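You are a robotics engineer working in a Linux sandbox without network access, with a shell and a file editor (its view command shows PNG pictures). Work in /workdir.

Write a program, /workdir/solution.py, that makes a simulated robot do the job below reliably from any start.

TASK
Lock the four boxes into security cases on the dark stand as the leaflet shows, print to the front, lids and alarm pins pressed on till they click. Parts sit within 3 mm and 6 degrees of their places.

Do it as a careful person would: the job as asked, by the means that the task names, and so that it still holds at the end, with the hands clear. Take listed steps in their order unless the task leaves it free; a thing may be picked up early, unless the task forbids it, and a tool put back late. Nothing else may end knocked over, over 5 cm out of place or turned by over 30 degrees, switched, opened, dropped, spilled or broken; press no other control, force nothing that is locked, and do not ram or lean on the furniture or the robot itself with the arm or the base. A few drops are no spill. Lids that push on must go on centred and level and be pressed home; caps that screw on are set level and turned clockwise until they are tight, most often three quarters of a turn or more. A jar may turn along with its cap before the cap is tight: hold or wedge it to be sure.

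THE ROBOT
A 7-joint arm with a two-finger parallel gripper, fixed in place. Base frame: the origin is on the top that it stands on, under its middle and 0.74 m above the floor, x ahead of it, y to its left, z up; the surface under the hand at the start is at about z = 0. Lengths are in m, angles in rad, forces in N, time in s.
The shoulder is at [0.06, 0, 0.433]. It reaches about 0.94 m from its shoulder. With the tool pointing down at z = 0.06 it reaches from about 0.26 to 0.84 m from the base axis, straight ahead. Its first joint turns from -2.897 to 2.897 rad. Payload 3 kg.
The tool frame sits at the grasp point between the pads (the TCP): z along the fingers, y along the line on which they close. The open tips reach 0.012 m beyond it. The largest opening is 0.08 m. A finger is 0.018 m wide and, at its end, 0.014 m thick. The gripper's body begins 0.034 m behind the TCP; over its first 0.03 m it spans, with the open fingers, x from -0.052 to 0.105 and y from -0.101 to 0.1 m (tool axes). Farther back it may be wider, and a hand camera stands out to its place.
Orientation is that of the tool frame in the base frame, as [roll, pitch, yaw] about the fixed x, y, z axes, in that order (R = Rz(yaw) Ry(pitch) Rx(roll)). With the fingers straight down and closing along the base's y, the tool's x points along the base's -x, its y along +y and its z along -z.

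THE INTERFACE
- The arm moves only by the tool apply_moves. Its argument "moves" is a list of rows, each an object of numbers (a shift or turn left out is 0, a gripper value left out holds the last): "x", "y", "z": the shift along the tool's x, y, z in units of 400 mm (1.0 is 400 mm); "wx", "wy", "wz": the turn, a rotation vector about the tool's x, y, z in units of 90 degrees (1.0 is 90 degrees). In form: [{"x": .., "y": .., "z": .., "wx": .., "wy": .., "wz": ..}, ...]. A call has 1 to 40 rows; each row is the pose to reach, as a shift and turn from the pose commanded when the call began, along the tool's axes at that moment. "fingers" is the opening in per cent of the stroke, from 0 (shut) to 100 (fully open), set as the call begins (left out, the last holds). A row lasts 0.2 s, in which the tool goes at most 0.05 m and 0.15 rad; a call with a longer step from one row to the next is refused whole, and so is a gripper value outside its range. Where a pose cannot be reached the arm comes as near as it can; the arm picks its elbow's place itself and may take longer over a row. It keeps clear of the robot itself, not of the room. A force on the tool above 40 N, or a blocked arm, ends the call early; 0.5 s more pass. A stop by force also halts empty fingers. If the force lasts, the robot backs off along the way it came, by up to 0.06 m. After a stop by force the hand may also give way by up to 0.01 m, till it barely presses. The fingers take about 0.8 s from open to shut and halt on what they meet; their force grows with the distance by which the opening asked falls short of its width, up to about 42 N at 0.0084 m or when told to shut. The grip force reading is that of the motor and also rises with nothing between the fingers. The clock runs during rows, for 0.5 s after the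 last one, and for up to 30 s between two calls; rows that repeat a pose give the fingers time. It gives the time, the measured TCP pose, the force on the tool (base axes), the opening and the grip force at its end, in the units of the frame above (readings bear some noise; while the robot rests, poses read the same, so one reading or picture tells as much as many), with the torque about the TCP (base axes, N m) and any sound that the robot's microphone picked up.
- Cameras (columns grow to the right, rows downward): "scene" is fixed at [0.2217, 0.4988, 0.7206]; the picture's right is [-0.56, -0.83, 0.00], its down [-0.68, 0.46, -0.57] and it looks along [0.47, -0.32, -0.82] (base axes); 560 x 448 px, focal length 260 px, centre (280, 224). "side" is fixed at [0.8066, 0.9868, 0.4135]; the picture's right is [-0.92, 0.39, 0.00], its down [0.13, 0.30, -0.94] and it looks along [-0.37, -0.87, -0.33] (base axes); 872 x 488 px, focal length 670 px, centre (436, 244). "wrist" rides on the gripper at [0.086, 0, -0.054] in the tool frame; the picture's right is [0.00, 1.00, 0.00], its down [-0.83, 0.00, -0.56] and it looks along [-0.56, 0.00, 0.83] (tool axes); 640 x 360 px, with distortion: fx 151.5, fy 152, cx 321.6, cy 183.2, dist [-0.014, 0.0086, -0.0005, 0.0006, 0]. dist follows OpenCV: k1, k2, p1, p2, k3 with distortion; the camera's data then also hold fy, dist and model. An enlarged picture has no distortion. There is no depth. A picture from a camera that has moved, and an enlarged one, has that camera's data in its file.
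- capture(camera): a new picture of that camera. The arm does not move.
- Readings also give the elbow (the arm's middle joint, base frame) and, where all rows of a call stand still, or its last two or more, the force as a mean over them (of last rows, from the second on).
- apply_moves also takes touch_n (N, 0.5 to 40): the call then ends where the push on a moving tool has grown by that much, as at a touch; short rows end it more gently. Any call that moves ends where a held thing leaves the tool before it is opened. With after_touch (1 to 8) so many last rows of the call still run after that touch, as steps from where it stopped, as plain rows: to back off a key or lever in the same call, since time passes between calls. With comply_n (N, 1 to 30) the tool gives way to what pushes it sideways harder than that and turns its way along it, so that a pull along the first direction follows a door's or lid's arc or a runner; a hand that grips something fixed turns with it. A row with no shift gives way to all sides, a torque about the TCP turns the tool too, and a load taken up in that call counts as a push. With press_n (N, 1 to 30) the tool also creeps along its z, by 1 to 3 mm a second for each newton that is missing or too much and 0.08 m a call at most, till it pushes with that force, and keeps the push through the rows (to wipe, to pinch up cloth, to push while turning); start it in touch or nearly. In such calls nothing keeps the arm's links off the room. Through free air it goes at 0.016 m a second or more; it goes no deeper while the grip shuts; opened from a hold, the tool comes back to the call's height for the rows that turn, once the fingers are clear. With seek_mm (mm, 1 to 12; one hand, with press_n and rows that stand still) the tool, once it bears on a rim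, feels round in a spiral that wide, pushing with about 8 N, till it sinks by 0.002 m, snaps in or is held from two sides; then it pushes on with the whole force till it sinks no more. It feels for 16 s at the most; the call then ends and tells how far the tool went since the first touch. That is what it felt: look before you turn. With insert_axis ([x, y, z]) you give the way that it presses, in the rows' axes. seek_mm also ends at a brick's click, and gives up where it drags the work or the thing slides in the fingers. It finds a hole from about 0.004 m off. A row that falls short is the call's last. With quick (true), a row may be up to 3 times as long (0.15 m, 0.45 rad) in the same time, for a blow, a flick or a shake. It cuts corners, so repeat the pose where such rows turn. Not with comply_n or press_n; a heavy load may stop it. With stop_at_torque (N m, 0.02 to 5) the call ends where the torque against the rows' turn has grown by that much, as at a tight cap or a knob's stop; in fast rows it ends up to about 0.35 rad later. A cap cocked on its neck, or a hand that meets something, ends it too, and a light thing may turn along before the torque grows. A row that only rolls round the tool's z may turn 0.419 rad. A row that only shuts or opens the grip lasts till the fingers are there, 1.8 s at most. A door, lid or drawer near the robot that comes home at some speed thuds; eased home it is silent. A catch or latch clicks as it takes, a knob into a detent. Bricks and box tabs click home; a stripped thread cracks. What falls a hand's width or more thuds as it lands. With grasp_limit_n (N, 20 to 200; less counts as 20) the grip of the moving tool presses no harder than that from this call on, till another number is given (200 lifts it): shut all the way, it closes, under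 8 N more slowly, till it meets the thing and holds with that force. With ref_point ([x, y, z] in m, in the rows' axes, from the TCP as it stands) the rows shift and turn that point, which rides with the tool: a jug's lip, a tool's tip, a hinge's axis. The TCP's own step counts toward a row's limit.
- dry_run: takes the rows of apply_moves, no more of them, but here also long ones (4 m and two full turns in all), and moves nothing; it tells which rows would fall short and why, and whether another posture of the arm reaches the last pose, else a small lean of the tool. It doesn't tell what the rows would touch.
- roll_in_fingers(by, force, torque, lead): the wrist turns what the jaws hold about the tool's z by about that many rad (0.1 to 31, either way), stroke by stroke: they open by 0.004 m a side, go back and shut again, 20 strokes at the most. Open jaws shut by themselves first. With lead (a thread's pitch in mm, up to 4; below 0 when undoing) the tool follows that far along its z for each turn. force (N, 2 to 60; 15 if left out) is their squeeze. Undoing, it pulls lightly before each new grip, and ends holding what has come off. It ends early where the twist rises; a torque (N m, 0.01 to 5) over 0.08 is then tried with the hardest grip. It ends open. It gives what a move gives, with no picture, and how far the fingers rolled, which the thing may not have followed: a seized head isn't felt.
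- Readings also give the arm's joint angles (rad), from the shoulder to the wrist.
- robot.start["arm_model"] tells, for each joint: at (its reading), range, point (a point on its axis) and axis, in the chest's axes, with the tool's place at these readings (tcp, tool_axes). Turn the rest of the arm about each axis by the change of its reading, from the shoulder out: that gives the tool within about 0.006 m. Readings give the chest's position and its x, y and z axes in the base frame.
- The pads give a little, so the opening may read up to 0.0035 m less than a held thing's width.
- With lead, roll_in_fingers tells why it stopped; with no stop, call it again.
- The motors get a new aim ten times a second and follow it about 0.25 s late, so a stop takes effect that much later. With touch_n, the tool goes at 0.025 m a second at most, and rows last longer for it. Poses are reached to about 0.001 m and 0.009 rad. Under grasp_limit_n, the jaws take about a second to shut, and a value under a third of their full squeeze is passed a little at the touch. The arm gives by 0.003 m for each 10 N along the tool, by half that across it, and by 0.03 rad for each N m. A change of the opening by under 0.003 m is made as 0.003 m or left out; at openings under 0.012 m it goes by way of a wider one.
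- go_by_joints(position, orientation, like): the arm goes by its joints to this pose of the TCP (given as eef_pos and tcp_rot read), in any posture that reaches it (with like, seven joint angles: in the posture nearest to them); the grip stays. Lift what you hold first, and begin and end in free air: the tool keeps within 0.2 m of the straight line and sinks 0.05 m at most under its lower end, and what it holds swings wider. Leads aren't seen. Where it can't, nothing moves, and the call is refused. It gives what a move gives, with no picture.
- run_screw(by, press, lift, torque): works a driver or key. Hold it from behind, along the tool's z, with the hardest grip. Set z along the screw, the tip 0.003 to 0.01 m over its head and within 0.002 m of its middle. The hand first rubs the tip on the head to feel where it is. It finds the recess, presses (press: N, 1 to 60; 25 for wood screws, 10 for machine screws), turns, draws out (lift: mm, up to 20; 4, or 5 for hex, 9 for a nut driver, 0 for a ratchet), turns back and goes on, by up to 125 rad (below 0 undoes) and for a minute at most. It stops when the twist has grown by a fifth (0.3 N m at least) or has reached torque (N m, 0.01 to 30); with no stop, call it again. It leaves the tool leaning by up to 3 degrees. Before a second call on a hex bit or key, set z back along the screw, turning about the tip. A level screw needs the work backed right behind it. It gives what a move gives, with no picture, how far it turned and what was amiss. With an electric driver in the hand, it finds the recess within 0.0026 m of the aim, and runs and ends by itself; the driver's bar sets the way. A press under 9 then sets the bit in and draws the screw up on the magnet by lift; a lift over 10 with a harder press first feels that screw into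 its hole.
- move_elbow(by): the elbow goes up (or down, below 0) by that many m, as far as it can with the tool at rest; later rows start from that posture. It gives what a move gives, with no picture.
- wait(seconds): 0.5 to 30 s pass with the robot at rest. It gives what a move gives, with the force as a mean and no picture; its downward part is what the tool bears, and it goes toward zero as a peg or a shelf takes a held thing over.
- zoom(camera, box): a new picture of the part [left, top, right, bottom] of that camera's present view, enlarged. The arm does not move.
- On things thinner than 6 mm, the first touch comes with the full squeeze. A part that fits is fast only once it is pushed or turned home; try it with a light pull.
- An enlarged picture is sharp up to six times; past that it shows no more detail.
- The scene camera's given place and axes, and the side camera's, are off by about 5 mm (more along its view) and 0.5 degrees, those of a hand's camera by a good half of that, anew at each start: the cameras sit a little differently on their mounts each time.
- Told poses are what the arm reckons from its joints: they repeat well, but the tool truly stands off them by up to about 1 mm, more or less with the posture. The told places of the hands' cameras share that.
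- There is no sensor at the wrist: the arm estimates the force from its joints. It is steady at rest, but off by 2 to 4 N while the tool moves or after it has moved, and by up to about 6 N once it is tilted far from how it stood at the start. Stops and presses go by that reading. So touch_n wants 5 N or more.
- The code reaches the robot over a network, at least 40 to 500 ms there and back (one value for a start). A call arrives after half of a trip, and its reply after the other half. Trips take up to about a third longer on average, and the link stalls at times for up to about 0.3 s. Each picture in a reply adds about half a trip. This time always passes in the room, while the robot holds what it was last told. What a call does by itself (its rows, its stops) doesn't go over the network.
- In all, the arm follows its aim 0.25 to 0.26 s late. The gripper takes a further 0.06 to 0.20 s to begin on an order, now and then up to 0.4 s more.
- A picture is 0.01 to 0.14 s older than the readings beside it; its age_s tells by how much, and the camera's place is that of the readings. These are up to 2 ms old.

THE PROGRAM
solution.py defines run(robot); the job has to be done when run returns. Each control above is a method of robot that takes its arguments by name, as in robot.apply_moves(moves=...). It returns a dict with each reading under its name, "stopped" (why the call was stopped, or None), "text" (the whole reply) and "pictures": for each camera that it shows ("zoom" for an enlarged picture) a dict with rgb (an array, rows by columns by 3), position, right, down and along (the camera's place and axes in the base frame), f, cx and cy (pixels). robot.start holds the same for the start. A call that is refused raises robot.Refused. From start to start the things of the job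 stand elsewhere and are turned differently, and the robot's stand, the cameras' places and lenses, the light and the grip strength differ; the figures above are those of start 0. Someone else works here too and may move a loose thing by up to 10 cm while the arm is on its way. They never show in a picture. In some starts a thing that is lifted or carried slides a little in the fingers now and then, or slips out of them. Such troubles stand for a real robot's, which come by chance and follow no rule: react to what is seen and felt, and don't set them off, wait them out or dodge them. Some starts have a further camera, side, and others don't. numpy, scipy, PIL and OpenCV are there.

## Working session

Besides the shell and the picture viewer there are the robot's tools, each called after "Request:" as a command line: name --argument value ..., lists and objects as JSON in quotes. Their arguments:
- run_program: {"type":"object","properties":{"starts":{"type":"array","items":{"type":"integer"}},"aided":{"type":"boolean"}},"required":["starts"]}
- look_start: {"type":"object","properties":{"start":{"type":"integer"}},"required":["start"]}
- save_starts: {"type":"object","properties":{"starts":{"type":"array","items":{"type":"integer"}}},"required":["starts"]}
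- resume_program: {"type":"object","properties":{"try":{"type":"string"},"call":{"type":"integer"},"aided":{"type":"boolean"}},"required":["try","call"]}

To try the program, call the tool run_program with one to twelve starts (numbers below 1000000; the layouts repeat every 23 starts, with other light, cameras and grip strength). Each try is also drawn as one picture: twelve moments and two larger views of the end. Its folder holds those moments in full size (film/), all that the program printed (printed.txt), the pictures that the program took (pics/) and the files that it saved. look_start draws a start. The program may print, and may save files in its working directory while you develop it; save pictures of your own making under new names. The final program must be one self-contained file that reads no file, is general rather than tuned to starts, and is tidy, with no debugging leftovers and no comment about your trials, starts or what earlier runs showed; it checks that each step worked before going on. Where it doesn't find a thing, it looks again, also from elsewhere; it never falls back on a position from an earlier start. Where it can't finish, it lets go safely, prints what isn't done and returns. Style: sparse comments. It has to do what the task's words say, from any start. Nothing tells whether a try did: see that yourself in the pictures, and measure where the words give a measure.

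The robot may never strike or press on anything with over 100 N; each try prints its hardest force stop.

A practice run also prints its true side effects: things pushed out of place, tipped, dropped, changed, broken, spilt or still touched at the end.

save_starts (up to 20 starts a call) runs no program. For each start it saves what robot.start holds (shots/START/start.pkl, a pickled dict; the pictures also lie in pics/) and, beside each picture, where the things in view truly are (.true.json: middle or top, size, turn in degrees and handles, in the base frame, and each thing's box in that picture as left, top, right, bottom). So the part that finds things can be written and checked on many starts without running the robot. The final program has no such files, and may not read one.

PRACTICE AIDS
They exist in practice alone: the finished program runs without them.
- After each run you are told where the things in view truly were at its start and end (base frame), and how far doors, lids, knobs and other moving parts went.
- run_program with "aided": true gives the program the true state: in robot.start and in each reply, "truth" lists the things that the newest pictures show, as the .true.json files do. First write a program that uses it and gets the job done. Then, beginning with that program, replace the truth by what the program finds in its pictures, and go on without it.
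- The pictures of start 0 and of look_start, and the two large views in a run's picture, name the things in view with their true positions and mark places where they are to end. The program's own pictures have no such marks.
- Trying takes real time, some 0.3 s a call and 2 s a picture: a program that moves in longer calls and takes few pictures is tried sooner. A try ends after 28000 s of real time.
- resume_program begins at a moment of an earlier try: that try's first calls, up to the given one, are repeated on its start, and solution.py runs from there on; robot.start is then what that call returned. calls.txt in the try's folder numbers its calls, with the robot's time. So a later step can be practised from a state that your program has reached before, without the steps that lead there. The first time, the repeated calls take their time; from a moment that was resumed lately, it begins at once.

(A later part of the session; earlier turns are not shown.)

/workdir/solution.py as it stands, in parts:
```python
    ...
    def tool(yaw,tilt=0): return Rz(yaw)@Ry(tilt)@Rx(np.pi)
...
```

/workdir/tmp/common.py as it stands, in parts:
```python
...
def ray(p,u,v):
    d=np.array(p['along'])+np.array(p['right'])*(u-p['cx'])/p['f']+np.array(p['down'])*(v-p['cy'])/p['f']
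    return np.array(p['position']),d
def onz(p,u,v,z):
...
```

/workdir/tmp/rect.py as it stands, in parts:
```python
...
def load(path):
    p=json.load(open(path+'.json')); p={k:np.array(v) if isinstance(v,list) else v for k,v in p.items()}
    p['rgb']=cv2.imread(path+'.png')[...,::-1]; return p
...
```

View /workdir/tmp/a.png

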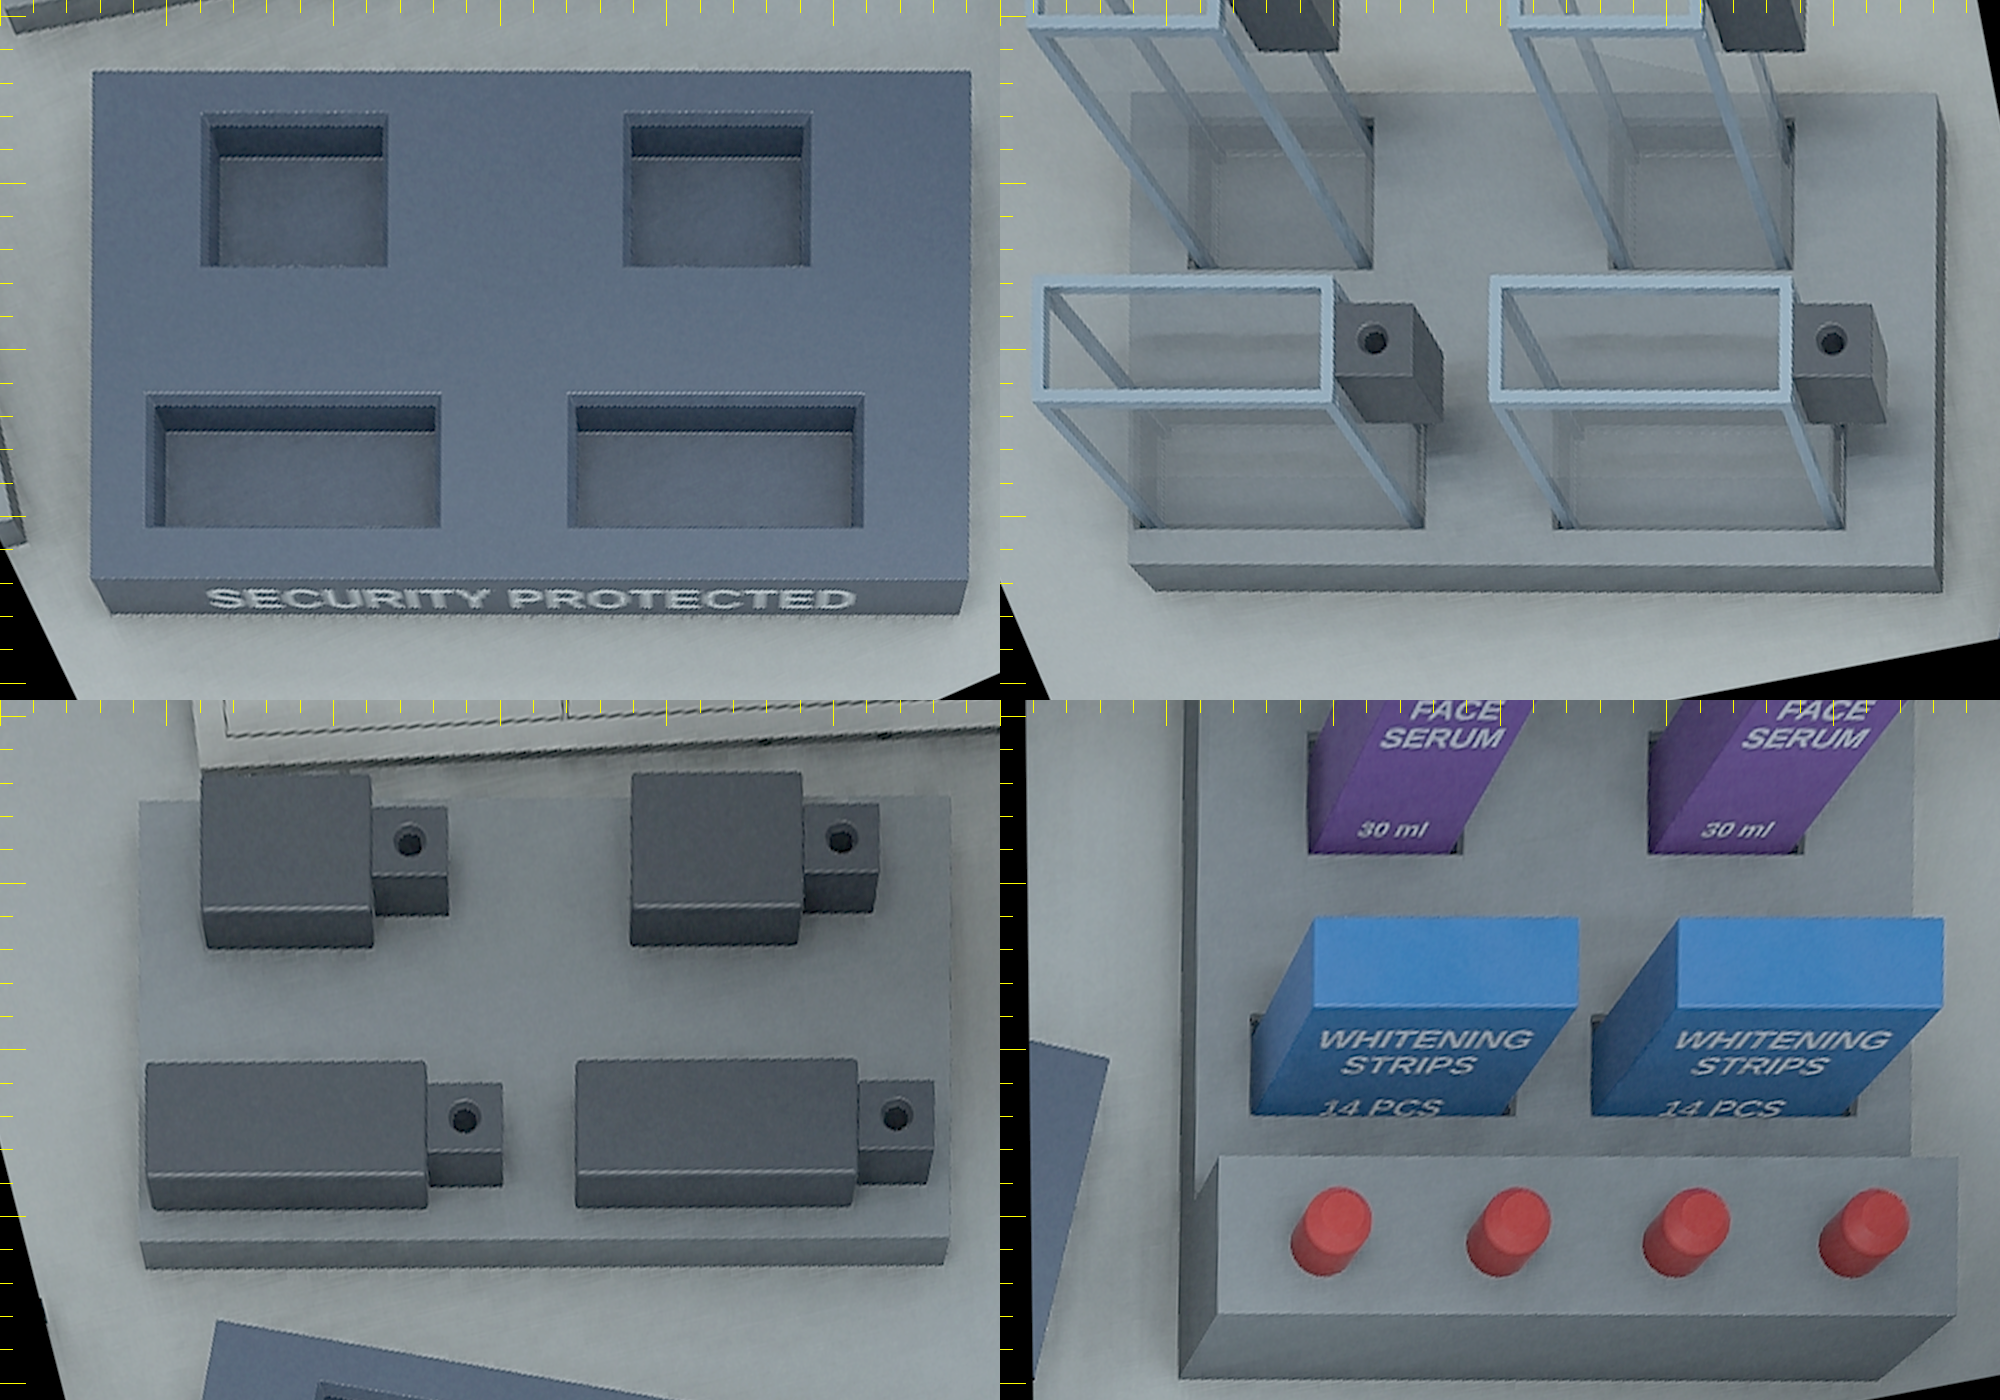

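```bash
mkdir -p /workdir/dev && cd /workdir/dev && cat > geo.py <<'E'
"""offline bundle adjustment of dimensions"""
import numpy as np, cv2, pickle, json
from scipy.spatial.transform import Rotation as Rot
def pose(p=(0,0,0),w=(0,0,0)):
    T=np.eye(4); T[:3,:3]=Rot.from_rotvec(w).as_matrix(); T[:3,3]=p; return T
inv=np.linalg.inv
def app(T,X): return X@T[:3,:3].T+T[:3,3]
def ring(x0,x1,y0,y1,z):
    P=[(x0,y0,z),(x1,y0,z),(x1,y1,z),(x0,y1,z)]; return [(P[i],P[(i+1)%4]) for i in range(4)]
def ups(x0,x1,y0,y1,z0,z1): return [((x,y,z0),(x,y,z1)) for x in (x0,x1) for y in (y0,y1)]
def cuboid(x0,x1,y0,y1,z0,z1): return ring(x0,x1,y0,y1,z0)+ring(x0,x1,y0,y1,z1)+ups(x0,x1,y0,y1,z0,z1)
def circle(x,y,z,r,n=20):
    a=np.arange(n+1)*2*np.pi/n; r=r/np.cos(np.pi/n)
    P=np.c_[x+r*np.cos(a),y+r*np.sin(a),z+0*a]; return [(P[i],P[i+1]) for i in range(n)]
def hidden(eye,X,solids,eps=.0003):
    h=np.zeros(len(X),bool)
    for T,b in solids:
        Ti=inv(T); o=app(Ti,eye); d=app(Ti,X)-o; d[np.abs(d)<1e-9]=1e-9
        b=np.reshape(b,(3,2)); t0=(b[:,0]+eps-o)/d; t1=(b[:,1]-eps-o)/d
        a=np.minimum(t0,t1).max(1); c=np.maximum(t0,t1).min(1)
        h|=(a<c)&(a<1)&(c>0)
    return h
class View:
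    def __init__(s,p,rd=None):
        s.rgb=p['rgb']; s.img=cv2.GaussianBlur(p['rgb'].astype(np.float32),(0,0),.7)
        R=np.c_[p['right'],p['down'],p['along']]; u,_,v=np.linalg.svd(R)
        s.T=np.eye(4); s.T[:3,:3]=u@v; s.T[:3,3]=p['position']
        s.f=p['f']; s.c=np.array([p['cx'],p['cy']])-.5
        if rd:
            s.tool=np.eye(4); s.tool[:3,:3]=Rot.from_euler('xyz',rd['tcp_rot']).as_matrix(); s.tool[:3,3]=rd['eef_pos']; s.w=rd['grip_width']
    def px(s,X): return s.c+s.f*X[:,:2]/X[:,2:]
    def find(s,uv,t,rng):
        n=np.c_[-t[:,1],t[:,0]]; o=np.arange(-rng-1,rng+1.01,.5)
        prof=0
        for a in (-3,-1.5,0,1.5,3):
            q=(uv[:,None]+a*t[:,None]+o[None,:,None]*n[:,None]).astype(np.float32)
            prof=prof+cv2.remap(s.img,q[...,0],q[...,1],cv2.INTER_CUBIC,borderMode=cv2.BORDER_REPLICATE)/5
        g=np.linalg.norm(prof[:,2:]-prof[:,:-2],axis=2); o=o[1:-1]
        pk=(g[:,1:-1]>=g[:,2:])&(g[:,1:-1]>g[:,:-2])
        sc=pk*g[:,1:-1]/(g[:,1:-1]+6)*np.exp(-.5*(o[1:-1]/(rng*.7))**2)
        k=sc.argmax(1)+1; i=np.arange(len(uv))
        a,b,c=g[i,k-1],g[i,k],g[i,k+1]
        d=o[k]+.5*np.clip(.5*(a-c)/np.minimum(a-2*b+c,-1e-6),-1,1)
        w=np.where(sc.max(1)>0,b**2/(b**2+4**2),0)
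        return uv+d[:,None]*n,n,w
def adjust(P,sig,scene,ranges,step=.002,verbose=True):
    """P dict of values, sig dict of prior sigma; scene(P,keys)-> list of (view,Tcam,[(T,edges)],solids)"""
    keys=[k for k in sig]; x0=np.array([P[k] for k in keys]); sg=np.array([sig[k] for k in keys]); P=dict(P)
    for rng in ranges:
        obs=[]
        for v,Tc,objs,solids in scene(P):
            E=np.concatenate([app(T,np.array(e,float)) for T,e in objs])
            L=np.linalg.norm(E[:,1]-E[:,0],axis=1); m=np.maximum((L/step).astype(int),1)
            idx=np.repeat(np.arange(len(E)),m); tt=np.concatenate([(np.arange(k)+.5)/k for k in m])[:,None]
            X=E[idx,0]*(1-tt)+E[idx,1]*tt; D=(E[idx,1]-E[idx,0])/L[idx,None]
            Ti=inv(Tc); Xc=app(Ti,X); uv=v.px(Xc); t=v.px(app(Ti,X+D*1e-4))-uv; t/=np.linalg.norm(t,axis=1)[:,None]
            H,W=v.rgb.shape[:2]
            ok=(Xc[:,2]>.02)&(uv[:,0]>6)&(uv[:,0]<W-7)&(uv[:,1]>6)&(uv[:,1]<H-7)&~hidden(Tc[:3,3],X,solids)
            if ok.sum()==0: obs.append(None); continue
            q,n,w=v.find(uv[ok],t[ok],rng); obs.append((idx[ok],tt[ok],q,n,w))
        def res(P):
            out=[]
            for (v,Tc,objs,_),o in zip(scene(P),obs):
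                if o is None: continue
                idx,tt,q,n,w=o; Ti=inv(Tc)
                E=np.concatenate([app(Ti@T,np.array(e,float)) for T,e in objs])
                out.append(((v.px(E[idx,0]*(1-tt)+E[idx,1]*tt)-q)*n).sum(1))
            return np.concatenate(out)
        w0=np.concatenate([o[4] for o in obs if o])
        r=res(P); J=np.stack([(res({**P,k:P[k]+1e-5})-r)/1e-5 for k in keys],1)
        x=np.array([P[k] for k in keys]); dx=np.zeros(len(x))
        for it in range(8):
            e=r+J@dx; w=w0/(1+(e/(.2*rng))**2)
            A=J.T@(J*w[:,None])+np.diag(1/sg**2)
            dx=np.linalg.solve(A,-J.T@(w*r)-(x-x0)/sg**2)
        for k,d in zip(keys,dx): P[k]+=d
        e=r+J@dx
        if verbose: print('rng',rng,'n',len(r),'mad',np.median(np.abs(e[w0>.5])).round(3),'in',(np.abs(e)<.7)[w0>.5].mean().round(2))
    sd=dict(zip(keys,np.sqrt(np.diag(inv(A)))))
    return P,sd
def draw(v,Tc,objs,solids,S=2,step=.0012,gam=.6):
    im=cv2.resize((255*(v.rgb/255.)**gam).astype(np.uint8),None,fx=S,fy=S,interpolation=cv2.INTER_CUBIC)
    E=np.concatenate([app(T,np.array(e,float)) for T,e in objs])
    L=np.linalg.norm(E[:,1]-E[:,0],axis=1); m=np.maximum((L/step).astype(int),1)
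    idx=np.repeat(np.arange(len(E)),m); tt=np.concatenate([(np.arange(k)+.5)/k for k in m])[:,None]
    X=E[idx,0]*(1-tt)+E[idx,1]*tt; Xc=app(inv(Tc),X)
    ok=(Xc[:,2]>.02)&~hidden(Tc[:3,3],X,solids)
    for u in (v.px(Xc[ok])+.5)*S-.5:
        if np.abs(u).max()<5000: cv2.circle(im,tuple(int(a*16) for a in u),14,(255,255,0),-1,cv2.LINE_AA,4)
    return im
def sheet(ims,path,n=2):
    h=max(i.shape[0] for i in ims); w=max(i.shape[1] for i in ims)
    ims=[cv2.copyMakeBorder(i,0,h-i.shape[0],0,w-i.shape[1],0) for i in ims]
    while len(ims)%n: ims.append(np.zeros_like(ims[0]))
    cv2.imwrite(path,np.vstack([np.hstack(ims[i:i+n]) for i in range(0,len(ims),n)])[...,::-1])
def fingers(v):
    return [(v.tool,(-.012,.012,s*v.w/2-.003 if s>0 else -v.w/2-.03,v.w/2+.03 if s>0 else -v.w/2+.003,-.04,.0145)) for s in (1,-1)]
E
cat > m1.py <<'E'
from geo import *
L=pickle.load(open('../runs/004_start22/log.pkl','rb'))
V=[View(l['pic'],l['reading']) for l in L]
P=dict(sx=.37,sy=-.218,sz=0,sa=np.radians(175),x0=-.07,x1=.055,y0=-.04,y1=.04,tw=.0555,td=.0455,ww=.0875,wd=.0395,ch=.002,cz=.003,dp=.016,
  cx=0,cy=0,cz_=0,ca=0,cb=0,cc=0)
for i in range(len(V)):
    for a in 'xyzabc': P[f'v{i}{a}']=0
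def cam(P,i): return V[i].T@pose([P['cx']+P[f'v{i}x'],P['cy']+P[f'v{i}y'],P['cz_']+P[f'v{i}z']],[P['ca']+P[f'v{i}a'],P['cb']+P[f'v{i}b'],P['cc']+P[f'v{i}c']])
full=False
def stand(P):
    E=cuboid(-.13,.13,-.075,.075,0,.026)[4:]; S=[]
    for x in (P['x0'],P['x1']):
        for y,w,d in ((P['y0'],P['ww'],P['wd']),(P['y1'],P['tw'],P['td'])):
            E+=ring(x-w/2,x+w/2,y-d/2,y+d/2,.026); c=P['ch']
            if full:
                E+=ring(x-w/2+c,x+w/2-c,y-d/2+c,y+d/2-c,.026-P['cz'])+ring(x-w/2+c,x+w/2-c,y-d/2+c,y+d/2-c,.026-P['dp'])
                S+=[(x-w/2-.02,x-w/2,y-d/2-.02,y+d/2+.02,0,.026),(x+w/2,x+w/2+.02,y-d/2-.02,y+d/2+.02,0,.026),(x-w/2,x+w/2,y-d/2-.015,y-d/2,0,.026),(x-w/2,x+w/2,y+d/2,y+d/2+.015,0,.026)]
    S+=[(-.13,-.12,-.075,.075,0,.026),(.12,.13,-.075,.075,0,.026),(-.13,.13,-.075,-.065,0,.026),(-.13,.13,.065,.075,0,.026)]
    return E,S
def scene(P):
    T=pose([P['sx'],P['sy'],P['sz']],[0,0,P['sa']]); E,S=stand(P)
    return [(V[i],cam(P,i),[(T,E)],[(T,b) for b in S]+fingers(V[i])) for i in range(6)]
if __name__=='__main__':
    sig=dict(sx=.002,sy=.002,sz=.001,sa=.02,cx=.004,cy=.004,cz_=.004,ca=.006,cb=.006,cc=.006)
    P,sd=adjust(P,sig,scene,[14,10,7,5,3])
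    sig.update({k:.002 for k in 'x0 x1 y0 y1 tw td ww wd'.split()})
    for i in range(6):
        for a in 'xyzabc': sig[f'v{i}{a}']=.0003 if a in 'xyz' else .001
    P,sd=adjust(P,sig,scene,[3,2,2])
    full=True
    sig.update({k:.002 for k in 'ch cz dp'.split()})
    P,sd=adjust(P,sig,scene,[4,3,2,2])
    print({k:(round(P[k]*1e3,2),round(sd[k]*1e3,2)) for k in sig if k[0]!='v'})
    print(np.array([[P[f'v{i}{a}'] for a in 'xyzabc'] for i in range(6)]).round(5)*1e3)
    pickle.dump(P,open('P1.pkl','wb'))
    sheet([draw(*s,S=1.5,step=.002) for s in scene(P)],'../tmp/a.png')
E
python3 m1.py | sed 's/np.float64//g'
```

```text
rng 14 n 3459 mad 0.238 in 0.81
rng 10 n 3523 mad 0.22 in 0.84
rng 7 n 3527 mad 0.206 in 0.85
rng 5 n 3507 mad 0.193 in 0.86
rng 3 n 3520 mad 0.177 in 0.86
rng 3 n 3491 mad 0.111 in 0.89
rng 2 n 3492 mad 0.099 in 0.89
rng 2 n 3502 mad 0.099 in 0.9
rng 4 n 6653 mad 0.187 in 0.85
rng 3 n 6625 mad 0.177 in 0.86
rng 2 n 6636 mad 0.164 in 0.88
rng 2 n 6639 mad 0.163 in 0.88
{'sx': ((370.47), (0.18)), 'sy': ((-217.63), (0.19)), 'sz': ((-0.43), (0.97)), 'sa': ((3059.84), (3.26)), 'cx': ((3.22), (0.33)), 'cy': ((-0.04), (0.57)), 'cz_': ((-2.99), (0.82)), 'ca': ((-2.77), (0.6)), 'cb': ((-7.86), (1.91)), 'cc': ((0.57), (2.74)), 'x0': ((-69.9), (0.05)), 'x1': ((55.06), (0.06)), 'y0': ((-39.97), (0.03)), 'y1': ((39.98), (0.04)), 'tw': ((55.47), (0.06)), 'td': ((45.47), (0.06)), 'ww': ((87.55), (0.06)), 'wd': ((39.51), (0.04)), 'ch': ((2.05), (0.02)), 'cz': ((2.93), (0.04)), 'dp': ((17.36), (0.07))}
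[[ 0.04 -0.01  0.08 -0.32 -0.04  0.32]
 [ 0.03 -0.06  0.13  0.13 -0.41 -0.25]
 [-0.08  0.09 -0.04  0.2  -0.26 -0.16]
 [ 0.15 -0.05 -0.09  0.37  0.49  0.43]
 [-0.15 -0.1   0.03 -0.27  0.26  0.06]
 [ 0.01  0.14 -0.12 -0.09  0.   -0.4 ]]
```

View /workdir/tmp/a.png

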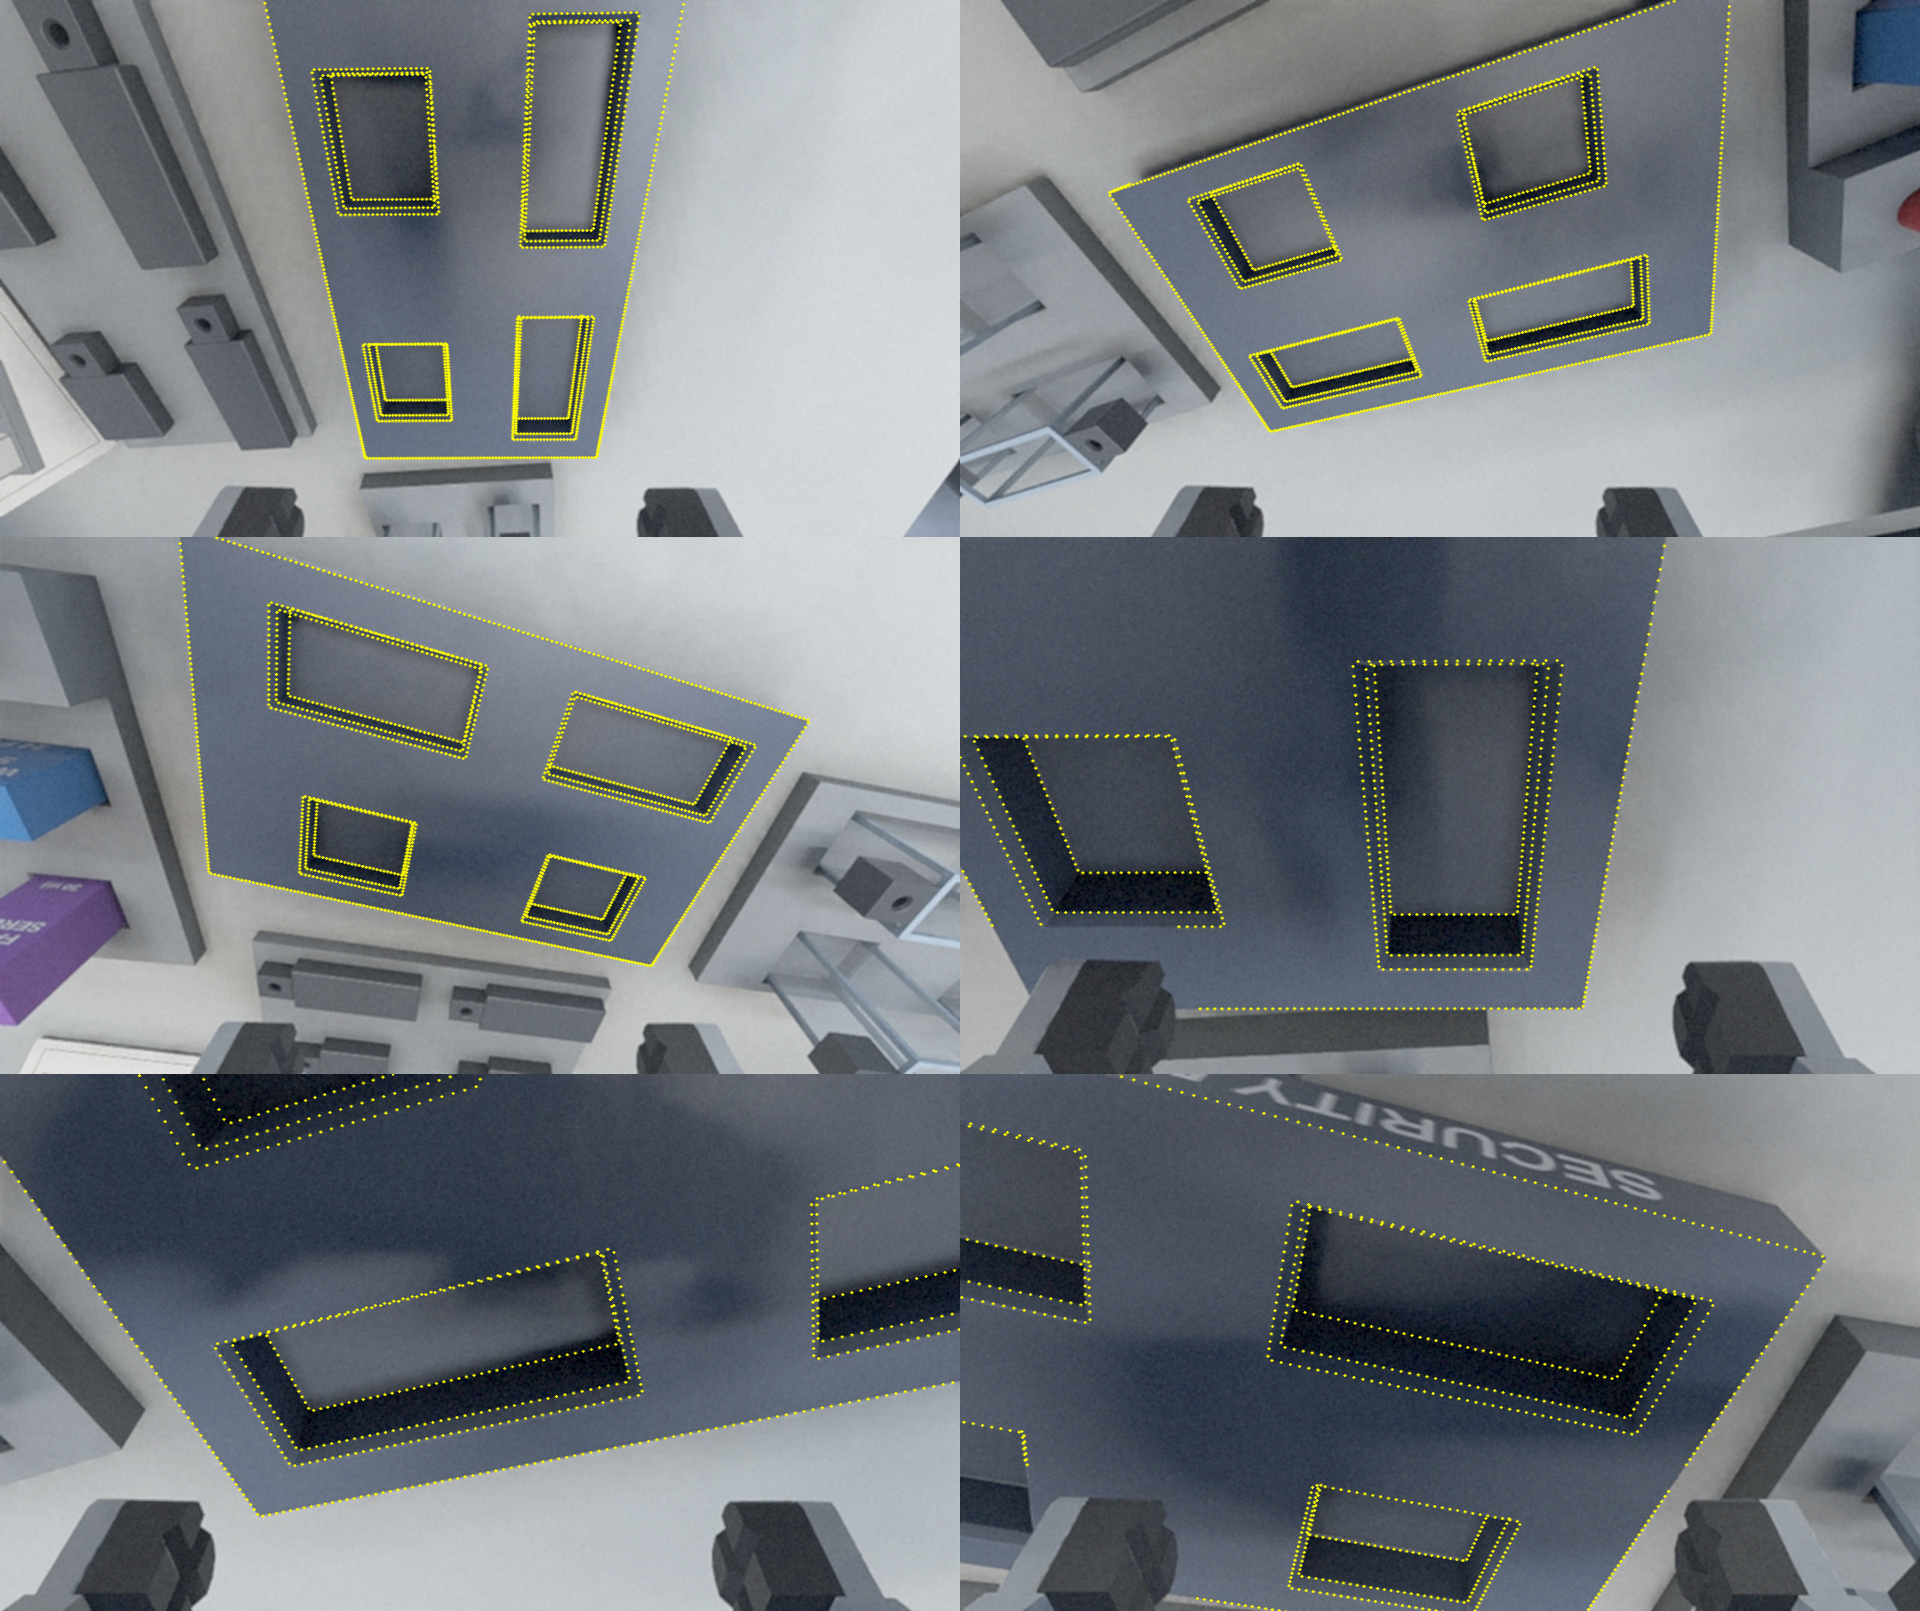

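```bash
cd /workdir/dev && cat > m2.py <<'E'
from geo import *
import m1, sys
from m1 import V,cam
P0=pickle.load(open('P1.pkl','rb'))
def lid(P):
    a,b=P['L']/2,P['W']/2; h=P['h']; t0=P['t0']; t1=P['t1']
    B=(-a,a,-b,b,0,h); T=(a,a+P['tl'],-P['tw']/2,P['tw']/2,t0,t1)
    E=cuboid(*B)[4:]+cuboid(*T)[4:]+circle(a+P['hx'],0,t1,P['r1'])+circle(a+P['hx'],0,t1-P['hz'],P['r0'])
    return E,[B,T]
def case(P):
    a,b=P['L']/2,P['W']/2; h=P['h']; w=P['w']; rz=P['rz']
    T=(a,a+P['tl'],-P['tw']/2,P['tw']/2,h-P['t0'],h-P['t1'])
    E=ring(-a,a,-b,b,h)+ring(-a+w,a-w,-b+w,b-w,h)+ring(-a,a,-b,b,h-rz)+ring(-a+w,a-w,-b+w,b-w,h-rz)+cuboid(*T)
    E+=circle(a+P['hx'],0,h-P['t1'],P['r1'])+circle(a+P['hx'],0,h-P['t1']-P['hz'],P['r0'])
    S=[T,(-a,a,-b,-b+w,h-rz,h),(-a,a,b-w,b,h-rz,h),(-a,-a+w,-b,b,h-rz,h),(a-w,a,-b,b,h-rz,h)]
    pw=P['pw']
    for x in (-a,a-pw):
        for y in (-b,b-pw):
            E+=ups(x,x+pw,y,y+pw,.014,h-.003); S.append((x,x+pw,y,y+pw,0,h))
    return E,S
def box(P):
    a,b=P['L']/2,P['W']/2
    return ring(-a,a,-b,b,P['h'])+ups(-a,a,-b,b,.014,P['h']),[(-a,a,-b,b,0,P['h'])]
hole=dict(tl=.022,tw=.022,hx=.011,r1=.0048,r0=.003,hz=.002)
jobs=dict(
 lid=(lid,[9,10,11],(.304+.011,-.365,.012,180),dict(L=.082,W=.034,h=.014,t0=0,t1=.013,**hole)),
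 tall=(case,[12,13,14],(.594+.011,-.29,.004,180),dict(L=.05,W=.04,h=.102,w=.003,rz=.003,pw=.003,t0=.024,t1=.001,**hole)),
 wide=(case,[15,16,17],(.594+.011,-.21,.004,180),dict(L=.082,W=.034,h=.07,w=.003,rz=.003,pw=.003,t0=.024,t1=.001,**hole)),
 serum=(box,[18,19,20],(.151,-.324,.004,-176),dict(L=.041,W=.031,h=.089)),
 white=(box,[21,22,23],(.146,-.244,.004,-176),dict(L=.073,W=.025,h=.057)))
ims=[]
for name,(fn,vs,o,D) in jobs.items():
    P={**P0,**D,'ox':o[0],'oy':o[1],'oz':o[2],'oa':np.radians(o[3])}
    def scene(P):
        T=pose([P['ox'],P['oy'],P['oz']],[0,0,P['oa']]); E,S=fn(P)
        return [(V[i],cam(P,i),[(T,E)],[(T,b) for b in S]+fingers(V[i])) for i in vs]
    sig=dict(ox=.002,oy=.002,oz=.001,oa=.02)
    P,sd=adjust(P,sig,scene,[6,4,3],verbose=False,step=.001)
    for i in vs:
        for a in 'xyzabc': sig[f'v{i}{a}']=.0002 if a in 'xyz' else .0007
    sig.update({k:.002 for k in D if k!='h'})
    P,sd=adjust(P,sig,scene,[7,6,5,4,3,2,2],verbose=False,step=.001)
    print(name,{k:(float(round(P[k]*1e3,2)),float(round(sd[k]*1e3,2))) for k in sig if k[0]!='v'})
    ims+=[draw(*s,S=1.5,step=.002) for s in scene(P)[:2]]
sheet(ims[:6],'../tmp/a.png')
E
python3 m2.py
```

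```text
lid {'ox': (315.4, 0.21), 'oy': (-364.88, 0.13), 'oz': (11.3, 0.26), 'oa': (3140.79, 0.68), 'L': (80.97, 0.19), 'W': (33.01, 0.08), 't0': (-0.0, 2.0), 't1': (14.27, 0.08), 'tl': (22.7, 0.07), 'tw': (19.8, 0.07), 'hx': (11.85, 0.08), 'r1': (4.79, 0.05), 'r0': (3.0, 2.0), 'hz': (2.0, 2.0)}
tall {'ox': (605.24, 0.2), 'oy': (-289.84, 0.13), 'oz': (3.67, 0.23), 'oa': (3141.07, 0.53), 'L': (50.56, 0.11), 'W': (40.53, 0.09), 'w': (3.24, 0.02), 'rz': (3.03, 0.04), 'pw': (3.28, 0.02), 't0': (21.67, 0.11), 't1': (0.28, 0.06), 'tl': (21.82, 0.05), 'tw': (19.81, 0.06), 'hx': (10.56, 0.09), 'r1': (3.98, 0.06), 'r0': (3.0, 2.0), 'hz': (2.0, 2.0)}
wide {'ox': (605.54, 0.21), 'oy': (-209.75, 0.13), 'oz': (3.44, 0.3), 'oa': (3141.22, 0.51), 'L': (82.82, 0.18), 'W': (34.62, 0.08), 'w': (3.28, 0.02), 'rz': (2.97, 0.06), 'pw': (3.3, 0.02), 't0': (21.82, 0.19), 't1': (0.28, 0.09), 'tl': (21.79, 0.06), 'tw': (19.81, 0.08), 'hx': (10.9, 0.08), 'r1': (4.29, 0.06), 'r0': (3.0, 2.0), 'hz': (2.0, 2.0)}
serum {'ox': (151.05, 0.19), 'oy': (-323.94, 0.13), 'oz': (3.51, 0.26), 'oa': (-3074.86, 1.19), 'L': (40.42, 0.1), 'W': (30.69, 0.07)}
white {'ox': (145.83, 0.2), 'oy': (-243.96, 0.13), 'oz': (3.61, 0.3), 'oa': (-3078.97, 0.81), 'L': (72.59, 0.16), 'W': (24.73, 0.06)}
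```

View /workdir/tmp/a.png

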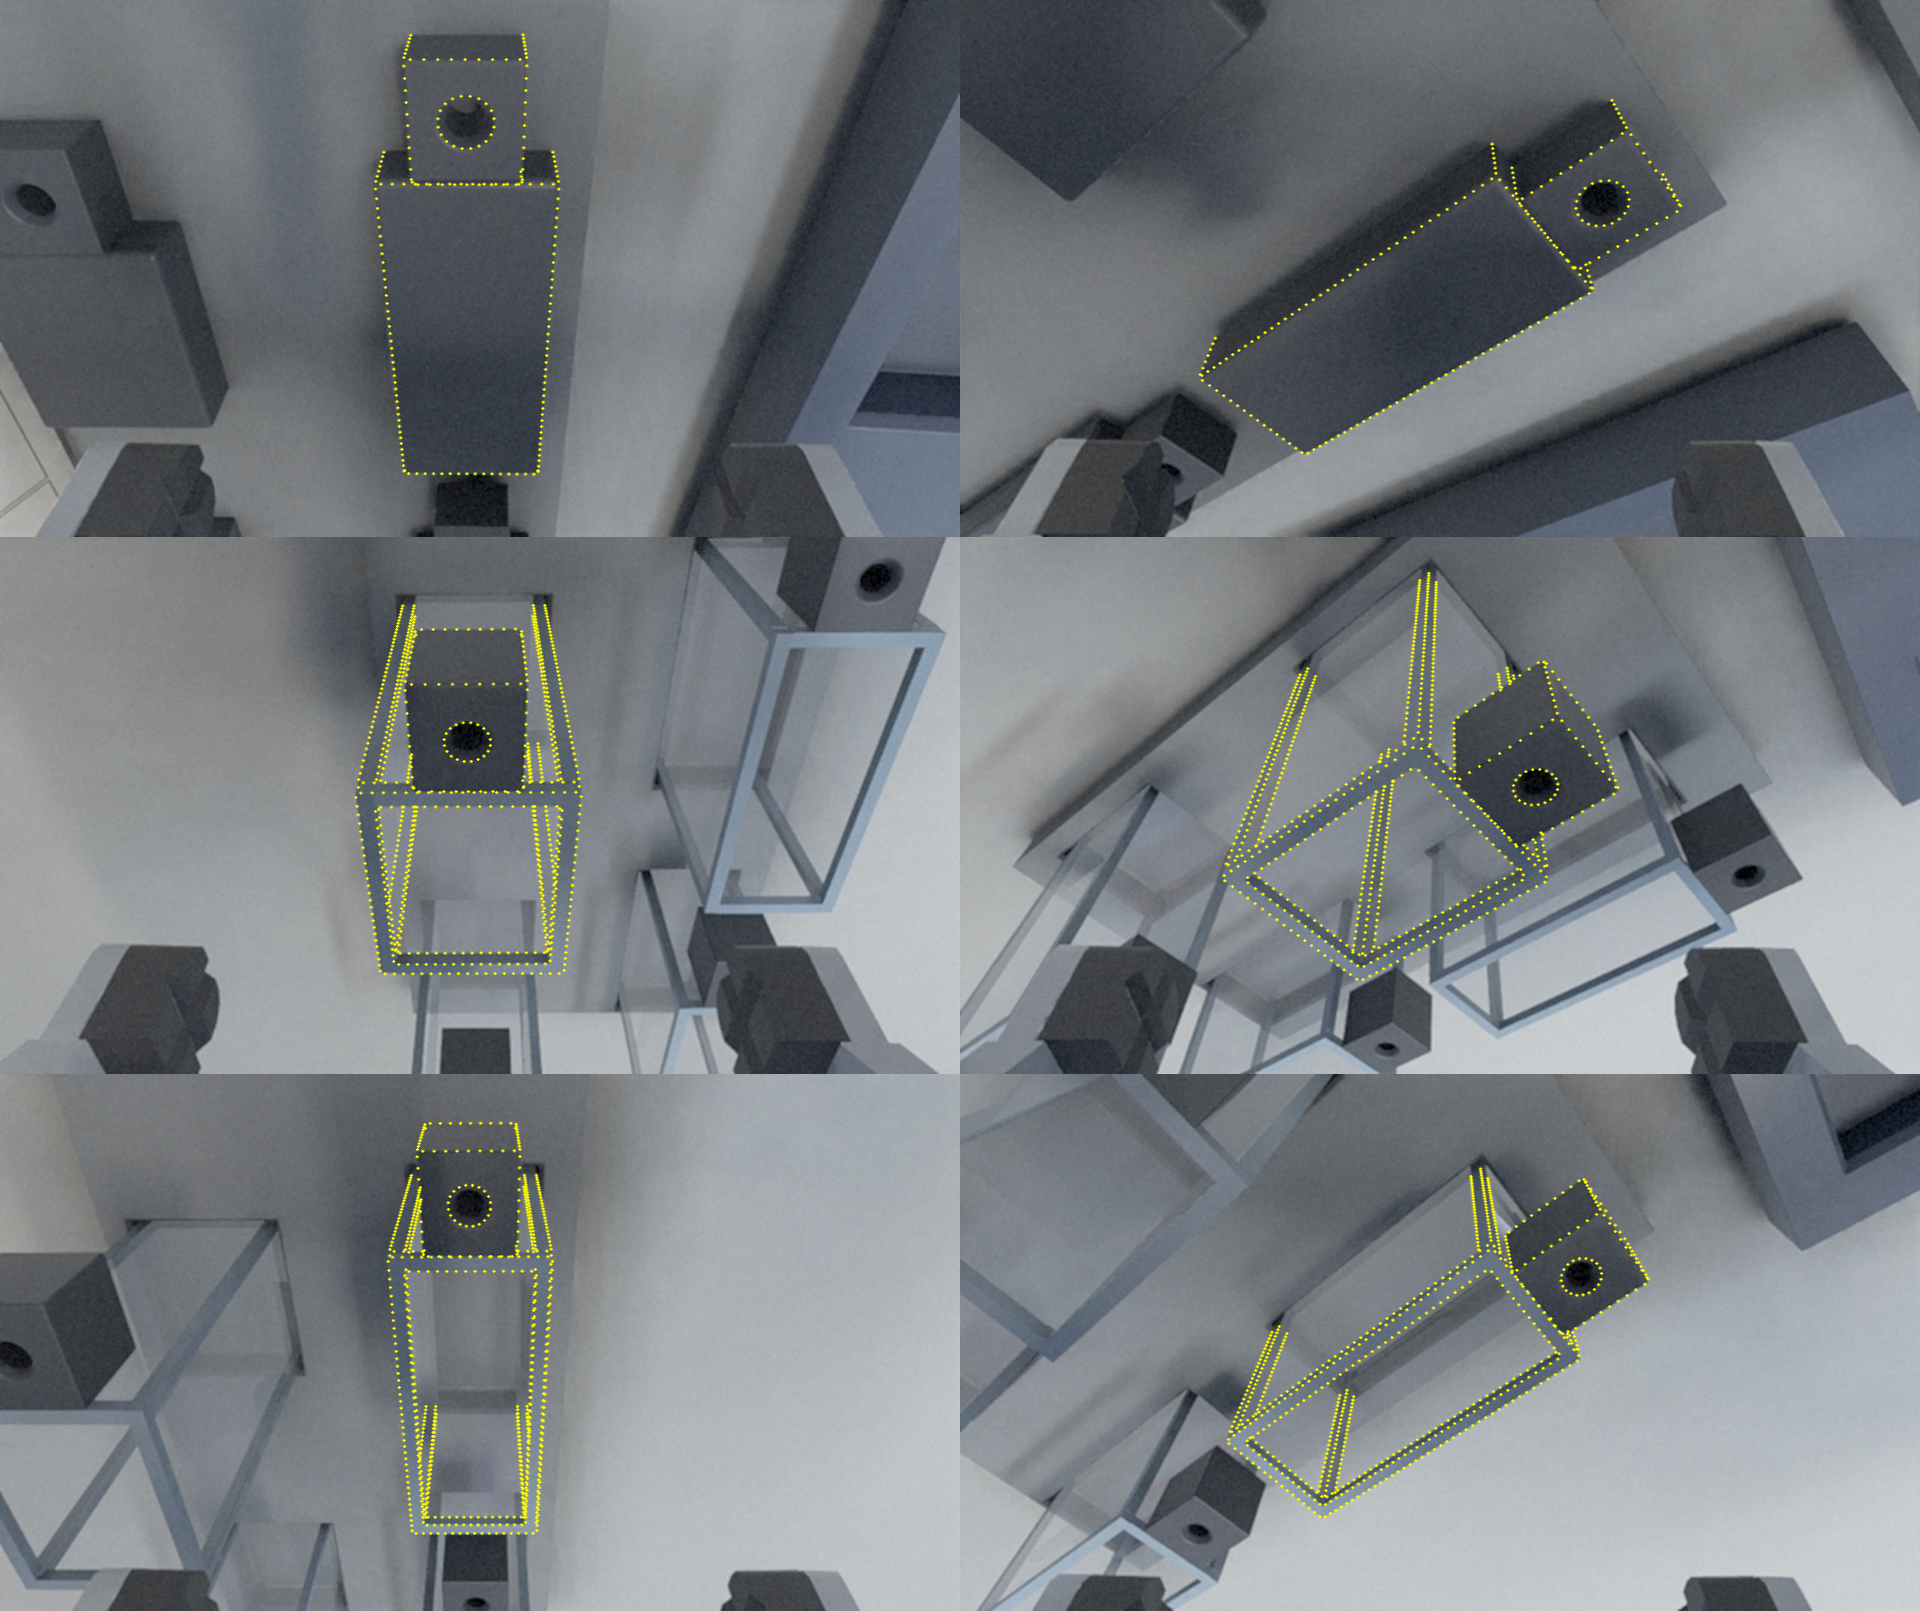

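```bash
cd /workdir/dev && cat > m3.py <<'E'
from geo import *
from m1 import V,cam
P=pickle.load(open('P1.pkl','rb'))
ims=[]
for i in (6,7,8):
    v=V[i]; print(v.w, v.f, v.c)
    Tc=inv(v.tool)@cam(P,i); print(Tc.round(4))
    for s in (-1,1):
        c=v.px(app(inv(Tc),np.array([[.009,s*(v.w/2+.005),0]])))[0].astype(int)
        x0=np.clip(c[0]-70,0,500); y0=c[1]-55
        im=cv2.resize((255*(v.rgb[y0:y0+150,x0:x0+140]/255.)**.5).astype(np.uint8),None,fx=5,fy=5,interpolation=cv2.INTER_CUBIC)
        for y in (0,.005,.01,.015):
            for z in (-.01,-.005,0,.005,.01):
                u=(v.px(app(inv(Tc),np.array([[.009,s*(v.w/2+y),z]])))[0]+.5-[x0,y0])*5-.5
                cv2.circle(im,(int(u[0]),int(u[1])),2,(255,255,0) if (y,z)!=(0,0) else (255,0,0),-1)
        ims.append(im)
sheet(ims[0::2]+ims[1::2],'../tmp/a.png',3)
E
python3 m3.py
```

```text
0.0801 450.9 [320.  -19.6]
[[-4.500e-03 -8.260e-01 -5.636e-01  8.810e-02]
 [ 1.000e+00 -6.000e-04 -7.100e-03  3.100e-03]
 [ 5.600e-03 -5.637e-01  8.260e-01 -5.560e-02]
 [ 0.000e+00  0.000e+00  0.000e+00  1.000e+00]]
0.0399 450.9 [320.  -19.6]
[[-4.400e-03 -8.260e-01 -5.636e-01  8.820e-02]
 [ 1.000e+00 -5.000e-04 -7.100e-03  3.100e-03]
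 [ 5.600e-03 -5.636e-01  8.260e-01 -5.570e-02]
 [ 0.000e+00  0.000e+00  0.000e+00  1.000e+00]]
0.0081 450.9 [320.  -19.6]
[[-4.400e-03 -8.260e-01 -5.637e-01  8.810e-02]
 [ 1.000e+00 -5.000e-04 -7.100e-03  3.100e-03]
 [ 5.600e-03 -5.637e-01  8.260e-01 -5.570e-02]
 [ 0.000e+00  0.000e+00  0.000e+00  1.000e+00]]
```

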